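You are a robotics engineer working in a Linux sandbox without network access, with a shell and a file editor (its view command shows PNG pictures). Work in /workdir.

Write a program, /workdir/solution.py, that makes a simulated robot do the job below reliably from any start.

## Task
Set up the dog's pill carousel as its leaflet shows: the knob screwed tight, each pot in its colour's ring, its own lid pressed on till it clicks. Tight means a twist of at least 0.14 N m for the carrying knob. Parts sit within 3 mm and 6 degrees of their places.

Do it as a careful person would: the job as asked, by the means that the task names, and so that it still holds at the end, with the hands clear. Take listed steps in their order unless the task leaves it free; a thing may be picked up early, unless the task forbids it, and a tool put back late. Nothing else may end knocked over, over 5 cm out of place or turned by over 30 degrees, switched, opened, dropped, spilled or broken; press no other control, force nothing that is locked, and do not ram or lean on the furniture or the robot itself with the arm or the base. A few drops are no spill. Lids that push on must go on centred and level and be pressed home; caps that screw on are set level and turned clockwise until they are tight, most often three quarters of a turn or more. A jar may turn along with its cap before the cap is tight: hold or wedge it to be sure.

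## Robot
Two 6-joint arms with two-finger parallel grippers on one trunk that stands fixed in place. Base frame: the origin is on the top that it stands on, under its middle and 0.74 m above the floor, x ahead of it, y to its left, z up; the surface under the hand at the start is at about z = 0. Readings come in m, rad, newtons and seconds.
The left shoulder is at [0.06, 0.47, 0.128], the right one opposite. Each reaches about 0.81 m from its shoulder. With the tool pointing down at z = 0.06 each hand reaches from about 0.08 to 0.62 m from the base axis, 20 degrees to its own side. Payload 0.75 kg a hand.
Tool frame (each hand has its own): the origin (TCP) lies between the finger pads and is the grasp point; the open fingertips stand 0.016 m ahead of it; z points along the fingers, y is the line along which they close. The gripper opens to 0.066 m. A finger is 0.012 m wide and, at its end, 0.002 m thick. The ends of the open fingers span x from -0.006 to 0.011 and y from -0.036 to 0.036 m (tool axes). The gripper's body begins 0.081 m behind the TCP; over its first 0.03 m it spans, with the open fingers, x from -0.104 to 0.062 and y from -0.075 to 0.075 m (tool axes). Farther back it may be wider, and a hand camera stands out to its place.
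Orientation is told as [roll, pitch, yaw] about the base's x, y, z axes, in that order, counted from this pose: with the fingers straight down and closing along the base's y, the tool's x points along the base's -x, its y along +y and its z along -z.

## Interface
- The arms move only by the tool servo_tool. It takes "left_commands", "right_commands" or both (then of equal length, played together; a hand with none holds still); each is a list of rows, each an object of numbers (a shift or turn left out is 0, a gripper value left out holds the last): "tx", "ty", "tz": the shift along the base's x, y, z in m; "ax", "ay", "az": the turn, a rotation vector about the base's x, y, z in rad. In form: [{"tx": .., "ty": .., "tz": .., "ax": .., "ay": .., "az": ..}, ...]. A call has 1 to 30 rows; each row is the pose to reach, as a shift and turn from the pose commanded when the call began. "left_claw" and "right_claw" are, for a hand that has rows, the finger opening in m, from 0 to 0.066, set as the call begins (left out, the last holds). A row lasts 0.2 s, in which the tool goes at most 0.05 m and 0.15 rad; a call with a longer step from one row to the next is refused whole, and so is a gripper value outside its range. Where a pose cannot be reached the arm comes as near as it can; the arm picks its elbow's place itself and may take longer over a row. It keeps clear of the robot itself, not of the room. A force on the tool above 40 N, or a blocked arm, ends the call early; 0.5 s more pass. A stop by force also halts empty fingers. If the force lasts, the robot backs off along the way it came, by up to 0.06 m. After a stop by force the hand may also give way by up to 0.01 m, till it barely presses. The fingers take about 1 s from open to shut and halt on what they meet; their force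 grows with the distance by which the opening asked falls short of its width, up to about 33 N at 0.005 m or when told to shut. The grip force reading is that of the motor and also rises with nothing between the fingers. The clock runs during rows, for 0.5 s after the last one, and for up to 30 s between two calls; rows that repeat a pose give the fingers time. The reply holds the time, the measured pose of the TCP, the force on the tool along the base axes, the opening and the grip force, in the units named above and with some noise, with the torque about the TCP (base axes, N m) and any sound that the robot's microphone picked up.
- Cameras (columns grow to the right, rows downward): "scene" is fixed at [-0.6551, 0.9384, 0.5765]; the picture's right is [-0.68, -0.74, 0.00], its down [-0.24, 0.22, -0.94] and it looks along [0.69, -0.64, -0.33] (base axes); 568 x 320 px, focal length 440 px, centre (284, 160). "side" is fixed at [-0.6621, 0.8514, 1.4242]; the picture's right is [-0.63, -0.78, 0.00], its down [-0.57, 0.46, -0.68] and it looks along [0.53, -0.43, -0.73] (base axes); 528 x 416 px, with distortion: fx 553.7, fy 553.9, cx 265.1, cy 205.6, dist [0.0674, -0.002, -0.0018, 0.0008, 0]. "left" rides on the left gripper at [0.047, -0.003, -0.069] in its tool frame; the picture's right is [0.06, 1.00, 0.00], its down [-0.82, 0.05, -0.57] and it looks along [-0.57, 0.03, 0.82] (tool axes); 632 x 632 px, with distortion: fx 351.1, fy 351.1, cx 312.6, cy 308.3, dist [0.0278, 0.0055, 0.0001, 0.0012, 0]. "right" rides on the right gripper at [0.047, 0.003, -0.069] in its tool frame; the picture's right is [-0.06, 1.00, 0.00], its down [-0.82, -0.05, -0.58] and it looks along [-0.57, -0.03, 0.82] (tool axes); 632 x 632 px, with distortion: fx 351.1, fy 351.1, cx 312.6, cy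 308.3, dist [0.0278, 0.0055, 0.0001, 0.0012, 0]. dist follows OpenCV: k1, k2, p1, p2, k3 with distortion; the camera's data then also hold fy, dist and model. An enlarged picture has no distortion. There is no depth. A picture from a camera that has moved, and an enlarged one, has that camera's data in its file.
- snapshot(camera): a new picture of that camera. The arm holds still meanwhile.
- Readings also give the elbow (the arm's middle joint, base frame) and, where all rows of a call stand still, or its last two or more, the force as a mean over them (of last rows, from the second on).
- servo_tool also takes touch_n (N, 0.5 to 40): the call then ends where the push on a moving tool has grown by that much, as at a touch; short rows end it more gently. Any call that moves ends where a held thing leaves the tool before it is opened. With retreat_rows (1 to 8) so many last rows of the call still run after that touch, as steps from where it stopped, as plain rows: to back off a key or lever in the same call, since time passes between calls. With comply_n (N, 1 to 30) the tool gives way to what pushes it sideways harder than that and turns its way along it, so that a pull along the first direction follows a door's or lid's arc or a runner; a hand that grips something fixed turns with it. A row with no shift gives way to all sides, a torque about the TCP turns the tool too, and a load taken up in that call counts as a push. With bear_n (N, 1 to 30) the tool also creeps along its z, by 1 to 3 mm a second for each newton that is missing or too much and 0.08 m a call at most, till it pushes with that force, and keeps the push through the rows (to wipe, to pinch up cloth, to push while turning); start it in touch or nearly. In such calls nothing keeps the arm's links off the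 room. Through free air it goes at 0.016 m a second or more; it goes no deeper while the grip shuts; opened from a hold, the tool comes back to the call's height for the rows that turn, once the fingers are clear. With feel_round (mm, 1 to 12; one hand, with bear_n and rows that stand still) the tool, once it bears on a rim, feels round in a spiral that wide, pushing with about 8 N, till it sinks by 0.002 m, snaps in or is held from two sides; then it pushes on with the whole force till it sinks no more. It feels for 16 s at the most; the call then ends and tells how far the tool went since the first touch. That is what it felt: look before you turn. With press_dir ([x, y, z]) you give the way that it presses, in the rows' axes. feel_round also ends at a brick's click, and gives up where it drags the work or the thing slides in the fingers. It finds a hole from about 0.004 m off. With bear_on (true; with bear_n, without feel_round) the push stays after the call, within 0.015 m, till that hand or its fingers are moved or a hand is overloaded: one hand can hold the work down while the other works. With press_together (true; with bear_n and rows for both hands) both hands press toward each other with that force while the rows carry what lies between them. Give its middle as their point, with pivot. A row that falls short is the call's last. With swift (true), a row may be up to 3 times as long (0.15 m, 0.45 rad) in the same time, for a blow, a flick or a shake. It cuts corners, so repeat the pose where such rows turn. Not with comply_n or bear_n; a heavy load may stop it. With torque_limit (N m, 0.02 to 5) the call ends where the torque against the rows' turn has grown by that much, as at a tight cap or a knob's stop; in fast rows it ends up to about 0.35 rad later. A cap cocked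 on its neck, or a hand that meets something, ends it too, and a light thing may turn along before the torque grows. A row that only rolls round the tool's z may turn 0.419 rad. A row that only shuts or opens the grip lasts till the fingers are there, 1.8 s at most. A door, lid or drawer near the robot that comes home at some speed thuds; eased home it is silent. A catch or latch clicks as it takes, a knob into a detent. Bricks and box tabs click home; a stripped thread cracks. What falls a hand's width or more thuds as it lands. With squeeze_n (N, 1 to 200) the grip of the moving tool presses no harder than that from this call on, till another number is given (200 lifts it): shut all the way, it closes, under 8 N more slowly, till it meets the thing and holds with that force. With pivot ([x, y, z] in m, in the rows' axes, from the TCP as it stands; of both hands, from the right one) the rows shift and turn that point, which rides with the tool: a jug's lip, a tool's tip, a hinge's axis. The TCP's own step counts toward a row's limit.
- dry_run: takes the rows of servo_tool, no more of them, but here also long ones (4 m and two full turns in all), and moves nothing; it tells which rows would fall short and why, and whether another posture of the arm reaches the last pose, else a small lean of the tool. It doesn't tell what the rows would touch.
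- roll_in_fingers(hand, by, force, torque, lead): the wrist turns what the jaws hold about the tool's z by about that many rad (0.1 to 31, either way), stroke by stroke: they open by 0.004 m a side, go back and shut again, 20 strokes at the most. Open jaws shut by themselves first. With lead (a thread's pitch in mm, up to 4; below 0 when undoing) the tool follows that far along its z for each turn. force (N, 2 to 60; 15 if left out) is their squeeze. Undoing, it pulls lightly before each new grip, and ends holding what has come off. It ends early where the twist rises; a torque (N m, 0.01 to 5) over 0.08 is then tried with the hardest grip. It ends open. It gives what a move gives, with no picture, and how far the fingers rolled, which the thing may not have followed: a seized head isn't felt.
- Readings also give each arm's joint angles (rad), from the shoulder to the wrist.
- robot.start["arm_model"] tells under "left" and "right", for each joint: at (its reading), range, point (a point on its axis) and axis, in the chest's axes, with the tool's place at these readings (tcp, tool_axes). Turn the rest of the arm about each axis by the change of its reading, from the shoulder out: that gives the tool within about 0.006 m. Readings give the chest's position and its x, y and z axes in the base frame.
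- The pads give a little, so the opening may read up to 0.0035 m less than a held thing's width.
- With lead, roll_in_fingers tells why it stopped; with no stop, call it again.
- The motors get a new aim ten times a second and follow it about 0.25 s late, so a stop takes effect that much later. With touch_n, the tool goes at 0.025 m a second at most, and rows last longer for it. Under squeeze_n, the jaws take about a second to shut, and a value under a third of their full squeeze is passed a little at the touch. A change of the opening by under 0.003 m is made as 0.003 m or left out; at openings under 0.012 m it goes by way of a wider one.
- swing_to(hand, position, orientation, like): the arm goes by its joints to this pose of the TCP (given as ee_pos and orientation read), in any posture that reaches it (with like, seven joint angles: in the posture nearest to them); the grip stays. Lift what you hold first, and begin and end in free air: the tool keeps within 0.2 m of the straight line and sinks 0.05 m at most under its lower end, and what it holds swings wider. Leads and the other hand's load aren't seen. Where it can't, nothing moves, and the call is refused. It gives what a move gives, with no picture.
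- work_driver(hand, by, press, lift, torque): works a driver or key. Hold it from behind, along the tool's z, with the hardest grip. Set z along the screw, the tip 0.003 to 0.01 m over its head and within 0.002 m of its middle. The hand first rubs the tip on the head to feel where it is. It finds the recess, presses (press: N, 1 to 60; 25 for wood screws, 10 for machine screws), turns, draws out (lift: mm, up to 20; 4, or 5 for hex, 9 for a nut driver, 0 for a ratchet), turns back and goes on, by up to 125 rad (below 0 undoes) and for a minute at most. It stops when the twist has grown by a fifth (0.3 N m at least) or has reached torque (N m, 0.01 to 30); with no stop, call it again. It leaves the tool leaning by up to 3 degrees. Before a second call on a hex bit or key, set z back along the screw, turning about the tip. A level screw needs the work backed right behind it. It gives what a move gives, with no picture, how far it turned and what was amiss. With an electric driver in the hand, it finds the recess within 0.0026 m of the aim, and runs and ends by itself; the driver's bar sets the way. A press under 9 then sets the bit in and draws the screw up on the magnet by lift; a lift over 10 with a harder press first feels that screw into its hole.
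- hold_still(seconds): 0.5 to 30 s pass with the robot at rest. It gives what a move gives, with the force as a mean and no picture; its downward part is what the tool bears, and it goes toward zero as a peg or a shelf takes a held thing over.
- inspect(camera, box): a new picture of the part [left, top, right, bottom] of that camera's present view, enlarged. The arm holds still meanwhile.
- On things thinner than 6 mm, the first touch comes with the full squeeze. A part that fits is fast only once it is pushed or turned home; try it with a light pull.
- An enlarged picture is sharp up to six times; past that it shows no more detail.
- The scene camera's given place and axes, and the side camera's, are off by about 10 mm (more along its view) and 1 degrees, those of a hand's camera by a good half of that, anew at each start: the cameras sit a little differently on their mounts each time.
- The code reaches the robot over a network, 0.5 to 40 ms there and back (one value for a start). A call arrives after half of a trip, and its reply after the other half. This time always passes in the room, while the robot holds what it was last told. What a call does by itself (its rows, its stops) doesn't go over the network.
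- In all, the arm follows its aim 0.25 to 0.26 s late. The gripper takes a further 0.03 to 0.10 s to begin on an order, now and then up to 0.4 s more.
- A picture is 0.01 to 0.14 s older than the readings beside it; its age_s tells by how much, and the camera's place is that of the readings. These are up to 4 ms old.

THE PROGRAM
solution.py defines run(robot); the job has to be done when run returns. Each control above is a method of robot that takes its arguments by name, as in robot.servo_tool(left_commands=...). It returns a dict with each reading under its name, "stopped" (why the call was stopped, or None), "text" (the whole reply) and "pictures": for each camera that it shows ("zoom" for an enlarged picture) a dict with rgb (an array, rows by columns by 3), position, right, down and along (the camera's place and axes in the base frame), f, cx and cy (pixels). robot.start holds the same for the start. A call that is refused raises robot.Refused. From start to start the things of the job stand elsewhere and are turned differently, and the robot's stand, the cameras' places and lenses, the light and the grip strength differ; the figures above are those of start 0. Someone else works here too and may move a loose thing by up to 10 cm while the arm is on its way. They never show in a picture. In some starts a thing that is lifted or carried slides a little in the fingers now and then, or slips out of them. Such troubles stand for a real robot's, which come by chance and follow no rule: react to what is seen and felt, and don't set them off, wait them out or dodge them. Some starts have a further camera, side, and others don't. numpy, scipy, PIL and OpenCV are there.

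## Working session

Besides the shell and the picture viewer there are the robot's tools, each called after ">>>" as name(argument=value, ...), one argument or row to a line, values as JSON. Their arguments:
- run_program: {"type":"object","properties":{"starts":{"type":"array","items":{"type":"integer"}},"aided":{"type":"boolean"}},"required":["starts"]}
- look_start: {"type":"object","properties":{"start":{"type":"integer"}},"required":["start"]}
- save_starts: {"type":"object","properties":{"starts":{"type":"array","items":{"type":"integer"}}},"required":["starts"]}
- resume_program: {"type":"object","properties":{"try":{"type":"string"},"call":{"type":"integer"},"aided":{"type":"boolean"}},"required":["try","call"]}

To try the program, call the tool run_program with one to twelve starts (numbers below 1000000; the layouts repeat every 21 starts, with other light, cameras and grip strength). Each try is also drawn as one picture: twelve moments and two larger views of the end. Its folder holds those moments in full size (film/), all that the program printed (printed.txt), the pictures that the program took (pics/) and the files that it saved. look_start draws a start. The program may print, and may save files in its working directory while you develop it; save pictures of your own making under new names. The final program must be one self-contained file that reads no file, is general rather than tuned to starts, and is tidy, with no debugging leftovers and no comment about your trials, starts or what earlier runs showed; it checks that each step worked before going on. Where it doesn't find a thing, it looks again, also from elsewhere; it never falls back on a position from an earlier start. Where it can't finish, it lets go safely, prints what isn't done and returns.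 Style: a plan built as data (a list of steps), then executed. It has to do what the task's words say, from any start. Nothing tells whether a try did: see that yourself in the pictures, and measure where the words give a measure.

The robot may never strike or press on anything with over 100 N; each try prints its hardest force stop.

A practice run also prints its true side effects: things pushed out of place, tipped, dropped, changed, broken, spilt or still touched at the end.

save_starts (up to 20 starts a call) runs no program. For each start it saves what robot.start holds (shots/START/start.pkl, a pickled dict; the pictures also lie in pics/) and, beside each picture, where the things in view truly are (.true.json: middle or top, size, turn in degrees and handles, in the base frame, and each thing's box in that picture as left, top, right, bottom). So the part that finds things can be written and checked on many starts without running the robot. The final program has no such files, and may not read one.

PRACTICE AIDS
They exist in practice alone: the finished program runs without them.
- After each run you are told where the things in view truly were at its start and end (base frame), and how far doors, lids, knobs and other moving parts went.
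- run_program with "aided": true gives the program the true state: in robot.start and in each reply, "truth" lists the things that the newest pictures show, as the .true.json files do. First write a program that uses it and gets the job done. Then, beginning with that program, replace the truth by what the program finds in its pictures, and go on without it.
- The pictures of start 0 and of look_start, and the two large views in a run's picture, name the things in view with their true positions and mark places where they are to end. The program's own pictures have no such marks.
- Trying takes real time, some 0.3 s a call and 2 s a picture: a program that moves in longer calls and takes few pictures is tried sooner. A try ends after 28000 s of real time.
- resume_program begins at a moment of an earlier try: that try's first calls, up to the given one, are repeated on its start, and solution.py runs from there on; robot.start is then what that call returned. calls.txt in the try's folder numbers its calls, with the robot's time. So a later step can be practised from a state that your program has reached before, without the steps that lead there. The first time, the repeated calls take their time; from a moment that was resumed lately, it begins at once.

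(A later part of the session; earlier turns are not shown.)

```bash
cd /workdir; cut -c1-230 runs/019_start0/out.txt | grep -v '^calib' | head -150
```

```text
agree [-0.00683665 -0.00153336] 0.19246625410949775
[ 0.2133 -0.0907  0.    ] [('the red pot', [0.234, 0.285, 0.017]), ('the orange pot', [0.26, 0.2, 0.017]), ('the yellow pot', [0.029, 0.223, 0.017]), ('the green pot', [0.405, -0.102, 0.017]), ('the blue pot', [0.256, 0.044, 0.017
the knob relay right inf 0.35 lean 1.05 at [ 0.539 -0.394  0.017] to [ 0.47  -0.339  0.072] q [[-0.1, 0.59, 1.67, 0.75, 0.75, 1.54], [-0.1, 0.66, 1.64, 1.11, 1.3, -2.26]] t 181.5
  refit 0.95 246 [2.3 0.4 0.4 0.5 2.  0. ]
  refit 0.89 284 [-0.  -0.1 -0.1 -0.5  1.  -0. ]
  at grip [ 0.4  0.8 -0.2 -3.7 -0.2  0.4]
  refit 0.8 234 [-0.3  0.9 -0.3 -8.   0.4  0. ]
  held 0.81 0.87 234 [  0.1  -0.    0.1  -2.6 -21.6   0. ] 0.0295
  held 0.8 0.86 235 [-0.6 -0.  -0.1  1.1 -1.  -0. ] 0.0295
  down [-0.6 -1.4  0.   3.2 -4.7 -3.1] [-0.4, -1.5, 5.3]
the knob direct right 0.0 inf lean 0.0 at [ 0.471 -0.331  0.039] to [ 0.213 -0.091  0.097] q [[0.33, 0.54, 1.43, 0.0, 1.18, 0.32], [1.19, 0.44, 1.5, 0.0, 1.2, 0.01]] t 225.6
  refit 0.9 120 [-2.1 -0.9  0.4 -0.8  0.1  0. ]
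  refit 0.93 181 [-0.  -0.   0.9  0.7 -1.1  0. ]
  at grip [-0.2  0.4  0.2 -3.6 -2.6 -0.4]
  refit 0.89 127 [ 0.3 -0.9  0.1 -0.2 -0.3  0. ]
  held 0.97 0.95 127 [ 0.   0.  -0.  -0.2 -1.7 -0. ] 0.0295
  held 0.57 0.57 127 [-0.   0.2 -0.1  3.1  0.5  0. ] 0.0295
  base 0.81 703 [-0.3  0.1 -0.2  3.3  1.3  0.1]
  over [-0.6 -1.9 22.8]
  held 0.46 0.5 127 [ 0.   0.4 -0.4 -0.4 -1.7  0. ] 0.0295
  base 0.76 735 [-0.1  0.1  0.3  0.9  1.2  0.1]
  over [ 0.4 -0.2 14.7]
  enter [ 0.2 -0.7  8.1] [0.1, -1.2, 7.4]
  rest [ 0.2 -0.7  8.1] [0.6, 0.6, 9.3]
  turn 2.66 [1.8, 3.8, 4.0] [-0.01, -0.03, 0.07] lift 6.8
  base 0.7 820 [-0.   0.2  0.1 -0.9 -4.7  0. ]
  seat the knob 0.42 132 [  1.3   0.1   6.3   0.1 -16.9  -0. ]
  base 0.65 826 [-0.  -0.  -0.2 -2.3  0.9  0.2]
  seat the knob 0.37 135 [  1.2  -1.2   5.5 -13.4  -8.7  -0. ]
  base 0.62 852 [ 0.1 -0.   0.  -0.3 -0.4 -0.6]
  seat the knob 0.6 185 [  1.   -0.9   6.4  -5.5 -10.7   0. ]
  turn 1.48 [-1.2, -4.0, -1.4] [0.49, -0.14, 0.06] lift 5.6
  turn 2.67 [-0.1, -3.7, -0.7] [0.16, 0.05, 0.07] lift 5.3
  base 0.59 821 [ 0.1 -0.2  0.2 -0.5 -0.   0.3]
  seat the knob 0.62 196 [ 0.  -0.1  5.8  6.  -0.4  0. ]
  turn 1.49 [1.7, 1.5, 0.3] [0.3, -0.17, 0.09] lift 4.9
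  turn 2.66 [1.4, 3.1, 0.4] [-0.03, -0.28, 0.11] lift 4.7
  base 0.61 844 [-0.4 -0.3 -0.1  0.3  0.4 -6.2]
  seat the knob 0.65 186 [  1.3  -1.    4.   -5.2 -12.1  -0. ]
  turn 1.49 [0.5, -2.2, -0.2] [0.12, -0.11, 0.07] lift 3.2
  turn 2.67 [0.5, -0.9, 1.5] [0.08, -0.17, 0.09] lift 2.9
  base 0.62 854 [ 0.1 -0.  -0.   0.2 -0.2 -0.1]
  seat the knob 0.59 190 [  1.1  -1.    3.6 -11.7 -15.6  -0. ]
  turn 1.49 [-1.3, -4.4, 0.2] [0.35, 0.0, 0.07] lift 2.8
  turn 2.67 [0.0, -2.3, 2.8] [-0.02, 0.18, 0.06] lift 2.5
  base 0.61 842 [-0.1 -0.1  0.   0.1  0.2 -1.4]
  seat the knob 0.53 192 [ 0.6 -0.8  2.2 -5.1 -5.2 -0. ]
  turn 1.48 [0.5, -1.5, -0.7] [0.32, 0.0, 0.06] lift 1.4
  turn 2.67 [-1.0, -0.4, -2.8] [0.13, 0.01, 0.11] lift 1.2
  base 0.61 870 [  0.1  -1.5  -0.1   0.1   0.2 -27.1]
  seat the knob 0.54 190 [ 0.3 -0.4  1.3  2.1 -1.1  0. ]
  turn -0.91 [2.1, 4.6, 0.7] [-0.11, 0.18, 0.08] lift 0.9
  turn 0.89 [2.2, 4.7, 0.0] [0.17, 0.05, 0.04] lift 0.5
  turn 2.67 [0.8, -0.5, -0.4] [0.04, -0.04, 0.08] lift 0.2
  base 0.6 867 [ 0.6  0.2  0.1 -0.6  0.  -5.1]
  seat the knob 0.61 190 [-0.1  0.   0.3  5.   4.5  0. ]
  turn -0.9 [0.6, -1.2, 0.2] [0.17, -0.03, 0.07] lift -0.1
  !! right 451.6 None stopped in row 21 (right hand): the torque grew by the amount asked; the commanded pose is now the measured one
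  turn 0.26 [-0.2, -0.1, 0.3] [0.06, -0.15, -0.3] lift -0.3
  !! right 452.9 None stopped in row 2 (right hand): the torque grew by the amount asked; the commanded pose is now the measured one
  turn 0.26 [-0.7, -0.8, -0.1] [0.09, -0.06, 0.07] lift -0.3
  turn 0.28 [1.1, -0.5, -0.1] [0.05, -0.04, 0.3] lift -0.3
  !! right 455.0 None stopped in row 2 (right hand): the torque grew by the amount asked; the commanded pose is now the measured one
  turn 0.31 [-0.4, 0.4, -0.7] [0.1, -0.07, -0.05] lift -0.3
  !! right 456.1 None stopped in row 2 (right hand): the torque grew by the amount asked; the commanded pose is now the measured one
  turn 0.31 [-0.6, -0.3, 0.2] [0.09, -0.05, 0.0] lift -0.3
  !! right 457.1 None stopped in row 2 (right hand): the torque grew by the amount asked; the commanded pose is now the measured one
  turn 0.32 [0.6, -0.4, 0.1] [0.11, -0.06, -0.01] lift -0.3
  !! right 458.2 None stopped in row 2 (right hand): the torque grew by the amount asked; the commanded pose is now the measured one
  turn 0.32 [0.6, -1.1, 0.0] [0.11, -0.04, 0.0] lift -0.3
  !! right 459.3 None stopped in row 2 (right hand): the torque grew by the amount asked; the commanded pose is now the measured one
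  turn 0.32 [-0.8, -0.6, -0.4] [0.05, -0.03, -0.01] lift -0.3
  !! right 460.4 None stopped in row 2 (right hand): the torque grew by the amount asked; the commanded pose is now the measured one
  turn 0.33 [-0.5, -1.2, -0.1] [0.11, -0.02, 0.02] lift -0.3
  !! right 461.5 None stopped in row 2 (right hand): the torque grew by the amount asked; the commanded pose is now the measured one
  turn 0.33 [0.0, -0.5, -0.1] [0.13, -0.05, 0.06] lift -0.3
  !! right 462.6 None stopped in row 2 (right hand): the torque grew by the amount asked; the commanded pose is now the measured one
  turn 0.34 [-0.7, -0.6, 1.3] [0.1, -0.01, 0.07] lift -0.3
  !! right 463.8 None stopped in row 2 (right hand): the torque grew by the amount asked; the commanded pose is now the measured one
  turn 0.34 [-0.3, 0.2, 0.2] [0.08, -0.04, 0.01] lift -0.3
  !! right 464.8 None stopped in row 2 (right hand): the torque grew by the amount asked; the commanded pose is now the measured one
  turn 0.34 [-0.3, -0.9, -0.2] [0.09, -0.05, -0.02] lift -0.3
  !! right 465.9 None stopped in row 2 (right hand): the torque grew by the amount asked; the commanded pose is now the measured one
  turn 0.35 [-0.1, -0.4, 0.6] [0.07, -0.02, 0.02] lift -0.3
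  !! right 467.0 None stopped in row 2 (right hand): the torque grew by the amount asked; the commanded pose is now the measured one
  turn 0.35 [-0.4, -1.2, 0.3] [0.12, -0.04, 0.02] lift -0.3
  !! right 468.1 None stopped in row 2 (right hand): the torque grew by the amount asked; the commanded pose is now the measured one
  turn 0.36 [0.3, -0.7, -0.1] [0.07, 0.0, 0.0] lift -0.3
  !! right 469.2 None stopped in row 2 (right hand): the torque grew by the amount asked; the commanded pose is now the measured one
  turn 0.36 [-0.6, -1.6, 0.3] [0.09, -0.02, 0.01] lift -0.3
  !! right 470.3 None stopped in row 2 (right hand): the torque grew by the amount asked; the commanded pose is now the measured one
  turn 0.36 [-0.2, -0.3, -0.6] [0.13, -0.01, 0.06] lift -0.3
  !! right 471.4 None stopped in row 2 (right hand): the torque grew by the amount asked; the commanded pose is now the measured one
  turn 0.37 [-0.2, -0.6, 0.6] [0.09, -0.01, 0.07] lift -0.4
  !! right 472.6 None stopped in row 2 (right hand): the torque grew by the amount asked; the commanded pose is now the measured one
  turn 0.37 [-0.8, -0.2, 0.5] [0.1, -0.01, -0.04] lift -0.4
  !! right 473.6 None stopped in row 2 (right hand): the torque grew by the amount asked; the commanded pose is now the measured one
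  turn 0.37 [0.0, -0.7, 0.2] [0.09, -0.01, -0.02] lift -0.4
  !! right 474.7 None stopped in row 2 (right hand): the torque grew by the amount asked; the commanded pose is now the measured one
  turn 0.38 [0.3, -0.4, -0.4] [0.08, -0.07, -0.05] lift -0.4
  !! right 475.8 None stopped in row 2 (right hand): the torque grew by the amount asked; the commanded pose is now the measured one
  turn 0.39 [-0.7, -0.2, -0.1] [0.08, -0.02, -0.01] lift -0.4
  !! right 476.9 None stopped in row 2 (right hand): the torque grew by the amount asked; the commanded pose is now the measured one
  turn 0.39 [0.5, 0.2, -1.2] [0.08, -0.06, -0.05] lift -0.4
  !! right 478.0 None stopped in row 2 (right hand): the torque grew by the amount asked; the commanded pose is now the measured one
  turn 0.39 [-0.4, -0.7, 0.2] [0.09, -0.01, 0.02] lift -0.4
  !! right 479.1 None stopped in row 2 (right hand): the torque grew by the amount asked; the commanded pose is now the measured one
  turn 0.4 [-0.6, -1.5, -0.9] [0.13, -0.07, -0.03] lift -0.4
  !! right 480.2 None stopped in row 2 (right hand): the torque grew by the amount asked; the commanded pose is now the measured one
  turn 0.4 [-0.4, -1.0, -0.4] [0.08, -0.02, -0.03] lift -0.4
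  !! right 481.3 None stopped in row 2 (right hand): the torque grew by the amount asked; the commanded pose is now the measured one
  turn 0.41 [0.3, -0.8, -0.1] [0.12, 0.0, 0.01] lift -0.4
  !! right 482.4 None stopped in row 2 (right hand): the torque grew by the amount asked; the commanded pose is now the measured one
  turn 0.41 [1.0, -0.6, -0.4] [0.11, 0.04, 0.0] lift -0.4
  !! right 483.4 None stopped in row 2 (right hand): the torque grew by the amount asked; the commanded pose is now the measured one
  turn 0.41 [0.2, -0.5, -0.5] [0.08, -0.05, -0.06] lift -0.4
  !! right 484.5 None stopped in row 2 (right hand): the torque grew by the amount asked; the commanded pose is now the measured one
  turn 0.42 [-0.3, -0.7, -0.1] [0.11, -0.05, -0.01] lift -0.4
  !! right 485.6 None stopped in row 2 (right hand): the torque grew by the amount asked; the commanded pose is now the measured one
  turn 0.43 [-0.3, -0.4, 0.0] [0.13, -0.09, -0.05] lift -0.4
  !! right 486.7 None stopped in row 2 (right hand): the torque grew by the amount asked; the commanded pose is now the measured one
  turn 0.43 [-0.7, -1.1, 0.1] [0.05, -0.06, -0.02] lift -0.4
  !! right 487.8 None stopped in row 2 (right hand): the torque grew by the amount asked; the commanded pose is now the measured one
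  turn 0.44 [-0.1, -0.7, 0.2] [0.08, -0.08, -0.06] lift -0.4
  !! right 488.9 None stopped in row 2 (right hand): the torque grew by the amount asked; the commanded pose is now the measured one
  turn 0.45 [-0.3, -0.6, 0.3] [0.08, -0.02, -0.02] lift -0.4
  !! right 490.0 None stopped in row 2 (right hand): the torque grew by the amount asked; the commanded pose is now the measured one
  turn 0.45 [-1.1, -1.3, 0.4] [0.12, -0.07, -0.01] lift -0.4
  !! right 491.1 None stopped in row 2 (right hand): the torque grew by the amount asked; the commanded pose is now the measured one
  turn 0.46 [-1.1, 0.0, 0.7] [0.06, -0.05, -0.05] lift -0.4
  !! right 492.2 None stopped in row 2 (right hand): the torque grew by the amount asked; the commanded pose is now the measured one
  turn 0.46 [0.5, -1.3, -0.5] [0.08, -0.08, -0.04] lift -0.4
  !! right 493.3 None stopped in row 2 (right hand): the torque grew by the amount asked; the commanded pose is now the measured one
  turn 0.47 [0.0, -0.9, 0.3] [0.08, -0.07, -0.03] lift -0.4
  !! right 494.4 None stopped in row 2 (right hand): the torque grew by the amount asked; the commanded pose is now the measured one
  turn 0.48 [-0.1, -1.1, 0.6] [0.07, -0.06, -0.09] lift -0.4
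  !! right 495.5 None stopped in row 2 (right hand): the torque grew by the amount asked; the commanded pose is now the measured one
  turn 0.48 [-0.3, -0.7, -0.7] [0.09, -0.06, -0.01] lift -0.4
  !! right 496.6 None stopped in row 2 (right hand): the torque grew by the amount asked; the commanded pose is now the measured one
  turn 0.49 [0.0, -0.4, 0.4] [0.12, -0.08, -0.02] lift -0.4
  !! right 497.7 None stopped in row 2 (right hand): the torque grew by the amount asked; the commanded pose is now the measured one
  turn 0.5 [-1.4, -0.2, -1.1] [0.03, -0.08, -0.08] lift -0.4
  !! right 498.8 None stopped in row 2 (right hand): the torque grew by the amount asked; the commanded pose is now the measured one
  turn 0.51 [0.5, -0.4, 0.1] [0.07, -0.07, -0.1] lift -0.4
  !! right 499.9 None stopped in row 2 (right hand): the torque grew by the amount asked; the commanded pose is now the measured one
  turn 0.51 [-1.1, -1.2, 1.4] [0.07, -0.05, 0.01] lift -0.4
  !! right 501.0 None stopped in row 2 (right hand): the torque grew by the amount asked; the commanded pose is now the measured one
  turn 0.52 [-0.4, -0.5, 0.0] [0.06, -0.04, -0.11] lift -0.4
  !! right 502.1 None stopped in row 2 (right hand): the torque grew by the amount asked; the commanded pose is now the measured one
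  turn 0.53 [-0.8, -0.7, 0.0] [0.08, -0.03, 0.01] lift -0.4
```

```bash
cd /workdir; cut -c1-210 runs/019_start0/out.txt | grep -v '^calib' | grep -v 'torque grew' | awk '!/^  turn/ || NR%12==0' | sed -n '62,260p'
```

```text
  turn 1.46 [-0.5, -0.4, 1.0] [0.15, -0.04, -0.03] lift -0.6
  turn 1.54 [0.0, -0.7, 0.2] [0.14, -0.05, -0.01] lift -0.6
  turn 1.6 [-0.3, 0.1, -0.3] [0.12, -0.04, -0.02] lift -0.6
  turn 1.67 [-0.1, -1.4, -0.2] [0.06, -0.01, -0.01] lift -0.6
  turn 1.75 [0.0, -0.8, 0.0] [0.03, -0.01, -0.03] lift -0.6
  turn 1.82 [0.3, -0.4, -0.2] [0.09, -0.08, -0.05] lift -0.6
  turn 1.91 [-0.2, 0.4, -0.2] [0.05, -0.05, -0.15] lift -0.7
  turn 2.02 [0.1, 1.1, -0.4] [0.05, -0.06, -0.28] lift -0.7
  turn 2.17 [0.7, 0.0, -0.2] [-0.2, 0.09, 0.31] lift -0.7
  base 0.28 752 [  1.6 -11.6  -0.2  -3.2   2.3  42.7]
  base 0.3 778 [ 0.   0.   0.  -0.7  0.7  1.4]
  seat the knob 0.53 175 [-0.2 -0.3 -0.7  7.3  0.6  0. ]
the red pot direct left 1.76 inf lean -0.16 at [0.234 0.285 0.017] to [ 0.258 -0.091  0.052] q [[-0.82, 0.21, 2.08, 0.01, 1.01, 0.04], [-1.26, 1.07, 0.58, 0.08, 1.35, 2.62]] t 197.6
  refit 0.66 117 [ 0.2  0.2 -0.  -0.5 -0.2 -0. ]
  refit 0.7 168 [ 0.1  0.  -0.3  0.1  1.6 -0. ]
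  at grip [-0.6  0.2 -0.2 -1.3  4.  -0.3]
  refit 0.66 105 [-0.9  1.2  0.4  1.5  1.   0. ]
  held 0.84 0.86 105 [-0.1 -0.1 -0.3 -0.6  8.6 -0. ] 0.0348
  held 0.81 0.77 58 [-0.2 -0.3 -0.3 -0.2  7.7  0. ] 0.0348
  base 0.37 666 [ -0.   -1.3  -0.1   0.3  -1.4 -17.1]
  over [ 0.2  0.6 21.7]
  held 0.9 0.85 50 [-1.   1.   1.9 -0.8  6.1  0. ] 0.0348
  base 0.37 662 [-0.   0.1 -0.   2.9  1.5 -1.9]
  over [ 0.5 -0.1 14.5]
  enter [ 1.  -1.9 12. ] [0.1, -0.4, 4.7]
  rest [ 0.9 -1.8 12. ] [2.4, -5.3, 7.9]
  held 0.8 0.8 50 [-0.4  0.5  0.3 -0.8 15.  -0. ] 0.0348
  base 0.36 670 [-0.  -0.1 -0.1  0.1  0.3  4.7]
  over [-0.5 -0.3 14.7]
  enter [ 0.9 -1.2 12.1] [0.9, -4.6, 4.6]
  rest [ 1.  -1.3 12.1] [-0.3, 0.4, 5.8]
  held 0.84 0.89 50 [-1.   1.   1.8 -1.1  9.5 -0. ] 0.0348
  base 0.35 666 [-0.   0.1  0.1  1.5  0.3  3.6]
  over [ 0.8 -1.3 17.3]
  enter [ 1.  -1.7 11.6] [1.7, -4.6, 7.6]
  rest [ 1.6 -4.3 11.9] [0.1, 2.6, 3.1]
  held 0.78 0.84 50 [-0.7  0.6  1.  -0.4 17.2  0. ] 0.0348
  base 0.35 669 [ 0.  -0.1 -0.1 -0.3  0.3 -3. ]
  over [-0.6 -1.4 13.5]
  enter [ 0.3 -2.  11.9] [0.7, -4.0, 9.7]
  rest [ 0.9 -4.3 11.6] [-0.6, 3.3, 3.4]
TROUBLE seat the red pot the red pot does not go in 840.0
  held 0.64 0.76 105 [ 0.3 -0.3 -0.2 -8.6 -7.2 -0. ] 0.0348
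  down [-0.9  0.2  0.3 -0.5  3.   0.4] [1.6, -0.8, 6.3]
  found base [ 0.199 -0.091  0.   ] 0.72
the red pot direct left 2.34 inf lean -0.24 at [0.321 0.12  0.017] to [ 0.24  -0.13   0.053] q [[-0.93, 0.77, 1.21, -0.01, 1.4, -0.05], [-1.31, 1.17, 0.41, 0.08, 1.34, 2.79]] t 862.2
  refit 0.77 114 [ 0.4  0.1  0.1 -0.4 -0.5 -0. ]
  refit 0.72 165 [-0.1 -0.2 -0.5  0.3  1.1 -0. ]
  at grip [ 0.5 -1.6  2.   3.5  6.8  0.1]
  refit 0.8 105 [-1.1 -1.2  0.4 -0.4 -0.1 -0. ]
  held 0.75 0.75 105 [ 0.   0.1 -0.2  1.  -0.7  0. ] 0.0348
  route 85 -0.0067 [0.001 0.028] [[-0.93, 0.76, 1.17, -0.02, 1.46, -0.05], [-1.31, 1.21, 0.17, 0.08, 1.53, 2.8]]
  held 0.82 0.84 67 [  0.7  -0.   -0.2  -0.5 -19.5  -0. ] 0.0345
  base 0.75 410 [ 0.7  0.3 -0.2 -0.9  0.1  1.5]
  over [ 2.  -1.  22.8]
  held 0.8 0.78 64 [  0.6  -0.1  -0.3  -0.9 -15.9  -0. ] 0.0345
  base 0.75 457 [-0.  -0.  -0.3  0.6 -0.2 -0.1]
  over [-0.3  0.2 14.8]
  enter [ 0.5 -0.5 10.2] [-0.6, 3.8, 0.8]
  rest [-1.   2.8  2.5] [3.0, -8.2, 3.2]
  held 0.54 0.73 56 [ 0.7 -0.5 -1.4  0.7 -9.  -0. ] 0.034
  base 0.67 470 [-0.2 -0.6  0.2 -0.9 -0.1  2.6]
  over [-0.6 -0.2 11.6]
  enter [-0.2  0.1 10. ] [-0.1, -3.0, -0.2]
  rest [-0.6  2.8  8.2] [-2.3, 5.7, -0.1]
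  held 0.83 0.84 52 [ 0.8 -0.6 -1.6  0.9 -9.9  0. ] 0.034
  base 0.8 499 [-0.1  0.   0.1  0.5  0.2  0.9]
  over [0.1 0.4 9.1]
  enter [0.1 0.4 9.1] [2.2, -6.1, 3.9]
  rest [-0.9  1.9  7.5] [0.3, 0.4, 3.0]
  held 0.77 0.82 52 [ 0.2 -0.3 -0.7  0.5 -1.7  0. ] 0.034
  base 0.75 488 [ 0.2  0.2  0.   0.3 -0.2 -0.1]
  over [ 0.   1.4 10.4]
  enter [ 0.6 -1.3 10.5] [4.0, -7.2, 3.0]
  rest [ 2.2 -2.5 10.6] [-0.9, 5.8, 0.3]
TROUBLE seat the red pot the red pot does not go in 926.5
  route 14 0.002 [0.008 0.01 ] [[-1.31, 1.22, 0.24, 0.08, 1.51, 2.8], [-0.92, 0.74, 1.17, -0.02, 1.47, -0.05]]
  held 0.38 0.43 104 [-0.3 -0.2 -1.2  1.4 15.8 -0. ] 0.034
  down [-0.3  0.6 -2.  -2.7 -2.   0.9] [-1.0, 0.9, 8.5]
  found base [ 0.199 -0.089  0.   ] 0.75
the red pot direct left 2.3 inf lean -0.24 at [0.321 0.12  0.017] to [ 0.24  -0.128  0.053] q [[-0.92, 0.77, 1.21, -0.01, 1.4, -0.04], [-1.31, 1.15, 0.43, 0.09, 1.33, 2.78]] t 948.9
  refit 0.79 119 [-4.5  5.9  0.1 -0.1 -0.1 -0. ]
  refit 0.71 160 [ 0.1  0.2 -0.4  0.1  1.2  0. ]
  at grip [ 0.   0.1  0.7 -2.3  3.6 -1.2]
  refit 0.74 106 [-0.7  0.3 -0.1 -0.4 -0.8  0. ]
  held 0.74 0.79 106 [  0.4  -0.   -0.1  -1.2 -14.5   0. ] 0.0343
  route 85 -0.0029 [-0.001  0.028] [[-0.92, 0.73, 1.22, -0.01, 1.45, -0.04], [-1.31, 1.2, 0.19, 0.08, 1.53, 2.79]]
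  held 0.8 0.81 71 [-0.1 -0.2  0.1 -1.6  6.2  0. ] 0.0343
  base 0.76 407 [ 0.3  0.3 -0.4 -0.7  0.6  1. ]
  over [-0.5  0.  25.2]
  held 0.74 0.69 61 [  0.5  -0.1  -0.1  -0.2 -14.2   0. ] 0.0343
  base 0.75 455 [ 0.3 -0.1  0.1  0.6 -0.5  0.1]
  over [ 0.4 -0.2 15.6]
  enter [1.  0.3 9.4] [-2.6, 5.8, 0.2]
  rest [ 0.6  0.7 -0.1] [0.0, 2.9, 6.2]
  base 0.71 554 [-0.2  0.1 -0.  -0.2  0.4 -0.2]
  seat the red pot 0.94 48 [ -0.    0.6   1.1 -13.7  -1.3   0. ]
the orange pot direct left 2.5 inf lean -0.32 at [0.26  0.2   0.017] to [ 0.19  -0.146  0.053] q [[-0.92, 0.54, 1.63, -0.02, 1.29, -0.04], [-1.39, 1.08, 0.59, 0.09, 1.16, 2.85]] t 991.3
  refit 0.48 111 [-0.2  0.4  0.3 -0.  -0.  -0. ]
  refit 0.39 160 [ 1.  -0.5 -1.5  0.8  0.6  0. ]
  at grip [-0.6 -0.2 -0.4 -0.2  0.1 -0.9]
  refit 0.72 107 [-1.5  0.3 -0.4 -0.2  0.2 -0. ]
  held 0.8 0.78 107 [ 0.3  0.  -0.   0.2 -9.9  0. ] 0.0348
  route 27 0.0017 [-0.     0.019] [[-0.92, 0.5, 1.61, -0.02, 1.37, -0.05], [-1.39, 1.07, 0.45, 0.09, 1.31, 2.87]]
  held 0.22 0.75 86 [-0.5  0.8  0.4  0.2 -2.6  0. ] 0.034
  SLID
  base 0.72 489 [-0.1 -0.  -0.1 -0.7 -1.8 -0.8]
  over [ 0.4  1.  23.1]
  held 0.6 0.73 97 [-0.1 -0.2  1.3 -0.4  6.7 -0. ] 0.034
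  base 0.72 528 [ 0.1 -0.   0.2 -1.2 -1.   1.2]
  over [ 0.7 -2.5 19.1]
  enter [ 1.4 -3.4 18.3] [-0.1, -2.0, 14.8]
  rest [ 1.6 -3.6 17.8] [0.6, -0.4, 8.0]
  held 0.6 0.72 108 [ 0.4 -0.2  1.2  0.2 -9.5  0. ] 0.034
  base 0.69 502 [-1.6 -2.3 -0.2  0.2 -0.6  3.6]
  over [ 0.5 -0.9 17.7]
  enter [ 0.6 -1.1 17.7] [0.3, -1.7, 17.4]
  rest [ 0.6 -0.7 17. ] [0.2, -2.5, 12.4]
  held 0.48 0.57 64 [ 0.   0.   0.1  0.2 -2.5 -0. ] 0.034
  base 0.66 481 [-2.1 -4.1 -0.1  0.3  0.2  2.2]
  over [ 0.3 -0.4 17.3]
  enter [ 0.9 -1.4 16.1] [0.2, -4.2, 21.0]
  rest [ 2.5 -2.8 13.9] [0.2, 2.7, 8.5]
  held 0.53 0.56 62 [-0.   0.1  0.2 -0.2 -2.5 -0. ] 0.034
  base 0.67 480 [-3.4 -6.6  0.   0.5 -0.1  3.5]
  over [ 1.2  1.4 13.7]
  enter [ 1.8 -0.2 12.2] [1.6, -1.0, 15.5]
  rest [ 2.3 -0.6 11.8] [2.0, -1.6, 6.9]
TROUBLE seat the orange pot the orange pot does not go in 1052.2
  held 0.2 0.84 109 [ 0.6 -0.7 -0.6  2.1  0.3 -0. ] 0.034
  SLID
  down [-1.   0.2  1.7  0.4 -3.2 -0.4] [0.3, -0.6, 6.3]
  found base [ 0.192 -0.066 -0.   ] 0.68
the orange pot direct left 1.9 inf lean -0.16 at [0.26  0.15  0.017] to [ 0.188 -0.123  0.053] q [[-1.02, 0.55, 1.58, 0.01, 1.17, 0.04], [-1.34, 1.14, 0.45, -0.07, 1.41, -2.67]] t 1074.1
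  refit 0.52 121 [-0.6  1.3  0.1 -0.3  0.4 -0. ]
  refit 0.51 166 [ 0.3  0.  -0.3 -1.1 -0.3 -0. ]
  at grip [-0.2  0.7 -0.1 -0.   3.  -1.7]
  refit 0.58 104 [-0.1 -0.   0.2 -0.4  0.5 -0. ]
  held 0.64 0.66 104 [-0.1 -0.1 -0.7 -0.  22.3  0. ] 0.034
  route 73 0.002 [0.005 0.022] [[-1.01, 0.5, 1.56, 0.01, 1.24, 0.04], [-1.34, 1.17, 0.23, -0.07, 1.6, -2.68]]
  held 0.25 0.52 59 [-0.   0.  -0.7 -0.4 -5.6 -0. ] 0.034
  SLID
  base 0.67 430 [ 0.4  0.4 -0.3  0.5 -0.4  1.7]
  over [-0.4 -0.9 22.2]
  held 0.66 0.65 50 [  0.4  -0.5  -0.5   0.7 -10.4  -0. ] 0.034
  base 0.67 481 [-0.3 -0.4  0.1 -0.3  0.5 -0.2]
  over [ 0.3 -0.  14.5]
  enter [-0.3 -0.6  9.1] [2.2, -8.8, -0.5]
  rest [ 0.1 -0.3 -0.3] [-0.7, 5.4, 2.5]
  base 0.67 584 [ 0.2  0.2  0.  -0.5  0.2 -0.1]
  seat the orange pot 0.57 60 [-0.1 -0.3 -0.2 10.5 -2.1 -0. ]
the yellow pot direct left 1.06 inf lean 0.0 at [0.029 0.223 0.017] to [ 0.143 -0.099  0.052] q [[-1.69, 0.09, 2.21, -0.0, 0.84, 0.05], [-1.43, 1.12, 0.48, 0.0, 1.54, -1.89]] t 1112.1
  refit 0.71 125 [-0.1 -0.   0.  -0.1 -0.8 -0. ]
  refit 0.74 177 [ 0.1  0.   0.2 -1.9  1.5 -0. ]
  at grip [-0.3 -0.  -0.1 -1.7 -3.7 -4. ]
  refit 0.88 112 [ 0.2 -0.3  0.2 -0.4 -0.   0. ]
  held 0.9 0.86 112 [-0.  -0.   0.  -3.1  2.4  0. ] 0.0343
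  route 76 0.0018 [0.007 0.022] [[-1.69, 0.02, 2.18, 0.0, 0.95, 0.04], [-1.43, 1.15, 0.28, 0.0, 1.72, -1.89]]
  held 0.79 0.77 56 [ 0.2 -0.5 -0.5 -0.4 -6.6 -0. ] 0.0343
  base 0.56 510 [-0.   0.3 -0.1 -1.   2.  -0.8]
  over [-0.8  0.6 23. ]
  held 0.9 0.92 50 [-0.4 -0.5 -0.5 -0.3 19.3  0. ] 0.0343
  base 0.58 536 [-0.2  0.  -0.1  0.2 -0.4  0.4]
  over [-0.6  1.  14.6]
  enter [-0.5 -1.5 10.2] [0.5, 2.2, 6.6]
  rest [-0.6 -1.1  9.8] [-0.7, 1.2, 5.7]
  held 0.98 0.98 49 [-0.3 -0.6 -0.4 -0.3 14.7 -0. ] 0.0343
  base 0.59 528 [ 0.1  0.  -0.2 -0.2  0.5 -1. ]
  over [ 0.3  0.3 13.7]
  enter [ 0.  -0.8  9.5] [1.0, -3.1, -0.3]
  rest [0.  0.2 2.5] [-1.6, 3.8, -0.2]
  held 1.0 0.98 49 [-0.8 -0.6 -0.4 -0.3 31.7 -0. ] 0.0343
  base 0.6 548 [ 0.2 -0.   0.2 -0.2 -0.5  0.6]
  over [-0.   0.4 14.8]
  enter [-0.1 -2.  11. ] [-0.6, -4.0, 0.7]
  rest [-0.1 -1.6 10.4] [1.0, -2.6, 10.7]
  held 0.98 0.98 49 [-0.5 -0.6 -0.3 -0.4 18.   0. ] 0.034
  base 0.6 539 [-0.1 -0.1  0.  -0.1  0.5 -0.3]
  over [-0.1  0.7 10.9]
  enter [-0.4 -0.6  6. ] [2.0, -7.6, 1.1]
  rest [-0.2 -1.   0.1] [-0.3, 4.1, 2.1]
  base 0.47 614 [ 0.1  0.2 -0.   0.5  0.6  1.8]
  seat the yellow pot 0.98 61 [ 0.7 -0.2  0.9 -4.8  3.5  0. ]
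the green pot direct right 0.81 inf lean 0.0 at [ 0.405 -0.102  0.017] to [ 0.136 -0.049  0.052] q [[0.82, 0.83, 1.09, -0.0, 1.22, -0.05], [1.39, 0.55, 1.49, -0.0, 1.09, 1.45]] t 1081.9
  refit 0.95 131 [-0.2 -0.3  0.8  0.2 -2.9  0. ]
  refit 0.99 178 [-0.1  0.1  0.5  1.9 -1.2  0. ]
  at grip [-0.5  0.1 -0.2 -0.2 -2.2 -0.7]
  refit 0.93 114 [-1.4  1.3 -0.3  0.5  0.1 -0. ]
  held 0.91 0.91 114 [-0.   0.   0.   0.9 -0.7 -0. ] 0.0348
  held 0.74 0.77 74 [  0.2  -0.   -0.    0.5 -22.1  -0. ] 0.0348
  base 0.77 497 [-0.4 -0.1  0.1  5.1 -0.5  0.1]
  over [-0.1  0.4 25.7]
  held 0.94 0.9 50 [-0.6 -0.3  0.3 -0.1 19.5 -0. ] 0.0348
  base 0.76 568 [ 0.3  0.   0.   1.2 -0.6  0.4]
  over [-0.6 -0.4 14.4]
  enter [-0.2 -0.3  6.2] [0.9, 1.1, 1.8]
  rest [-0.2 -0.4  0.6] [0.3, -0.7, 7.2]
  base 0.75 607 [-0.2  0.1  0.1 -1.3  1.  -0.7]
  seat the green pot 0.91 64 [ 0.6 -0.   0.2 -4.   0.3  0. ]
```

View /workdir/runs/019_start0/film.png

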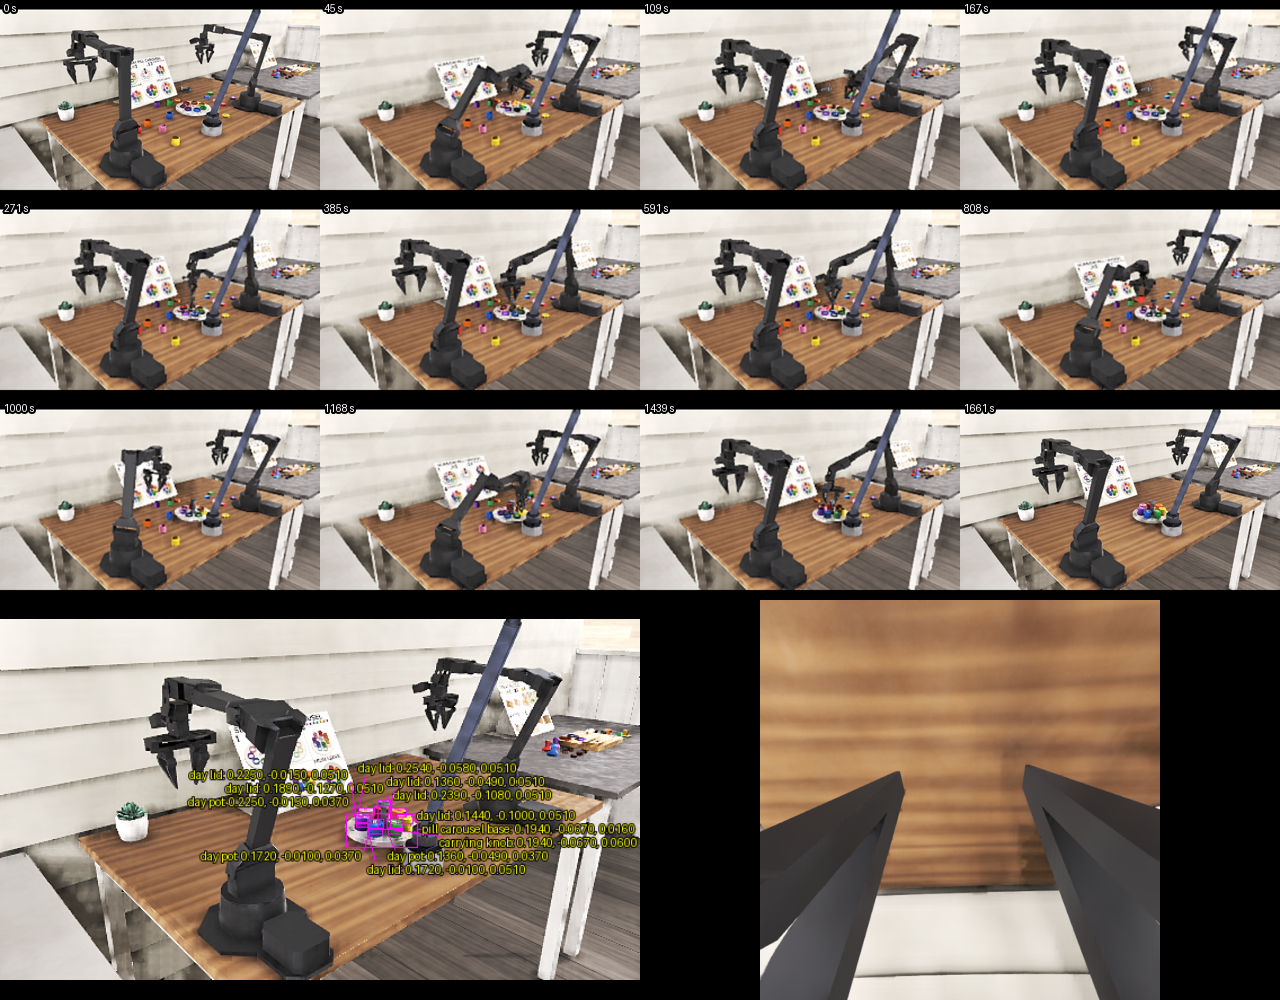

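```bash
cd /workdir; awk '$2>1005 && $2<1052' runs/019_start0/calls.txt | grep snapshot; ls runs/019_start0/pics | wc -l; ls runs/019_start0/pics | head -8;  grep -c snapshot runs/019_start0/calls.txt; grep -n '"time_s"' runs/019_start0/pics/1[0-4]*left.json | head -50 | cut -c1-60 | head -3; cat runs/019_start0/pics/100*.json | head -c 700; ls runs/019_start0/film
```

```text
681 1007.4 s snapshot
683 1008.8 s snapshot
686 1019.0 s snapshot
688 1020.1 s snapshot
697 1028.3 s snapshot
706 1036.4 s snapshot
715 1044.4 s snapshot
424
000_left.json
000_left.png
000_right.json
000_right.png
000_scene.json
000_scene.png
000_side.json
000_side.png
208
{"position": [0.405, -0.0623, 0.0931], "right": [-0.824, 0.5667, 0.0003], "down": [0.4437, 0.6447, 0.6225], "along": [0.3525, 0.513, -0.7827], "f": 351.1, "cx": 312.6, "cy": 308.3, "fy": 351.1, "dist": [0.0278, 0.0055, 0.0001, 0.0012, 0], "model": "radial", "age_s": 0.027}{"position": [0.4049, -0.0623, 0.114], "right": [-0.8223, 0.5691, -0.0006], "down": [0.4471, 0.6468, 0.6179], "along": [0.352, 0.5078, -0.7863], "f": 351.1, "cx": 312.6, "cy": 308.3, "fy": 351.1, "dist": [0.0278, 0.0055, 0.0001, 0.0012, 0], "model": "radial", "age_s": 0.017}{"position": [0.2613, 0.0211, 0.1657], "right": [0.6658, -0.7459, 0.0211], "down": [-0.585, -0.5042, 0.6353], "along": [-0.4631, -0.4352, -0.7721], "f":00_0s.png
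01_45s.png
02_109s.png
03_167s.png
04_271s.png
05_385s.png
06_591s.png
07_808s.png
08_1000s.png
09_1168s.png
10_1439s.png
11_1661s.png
```

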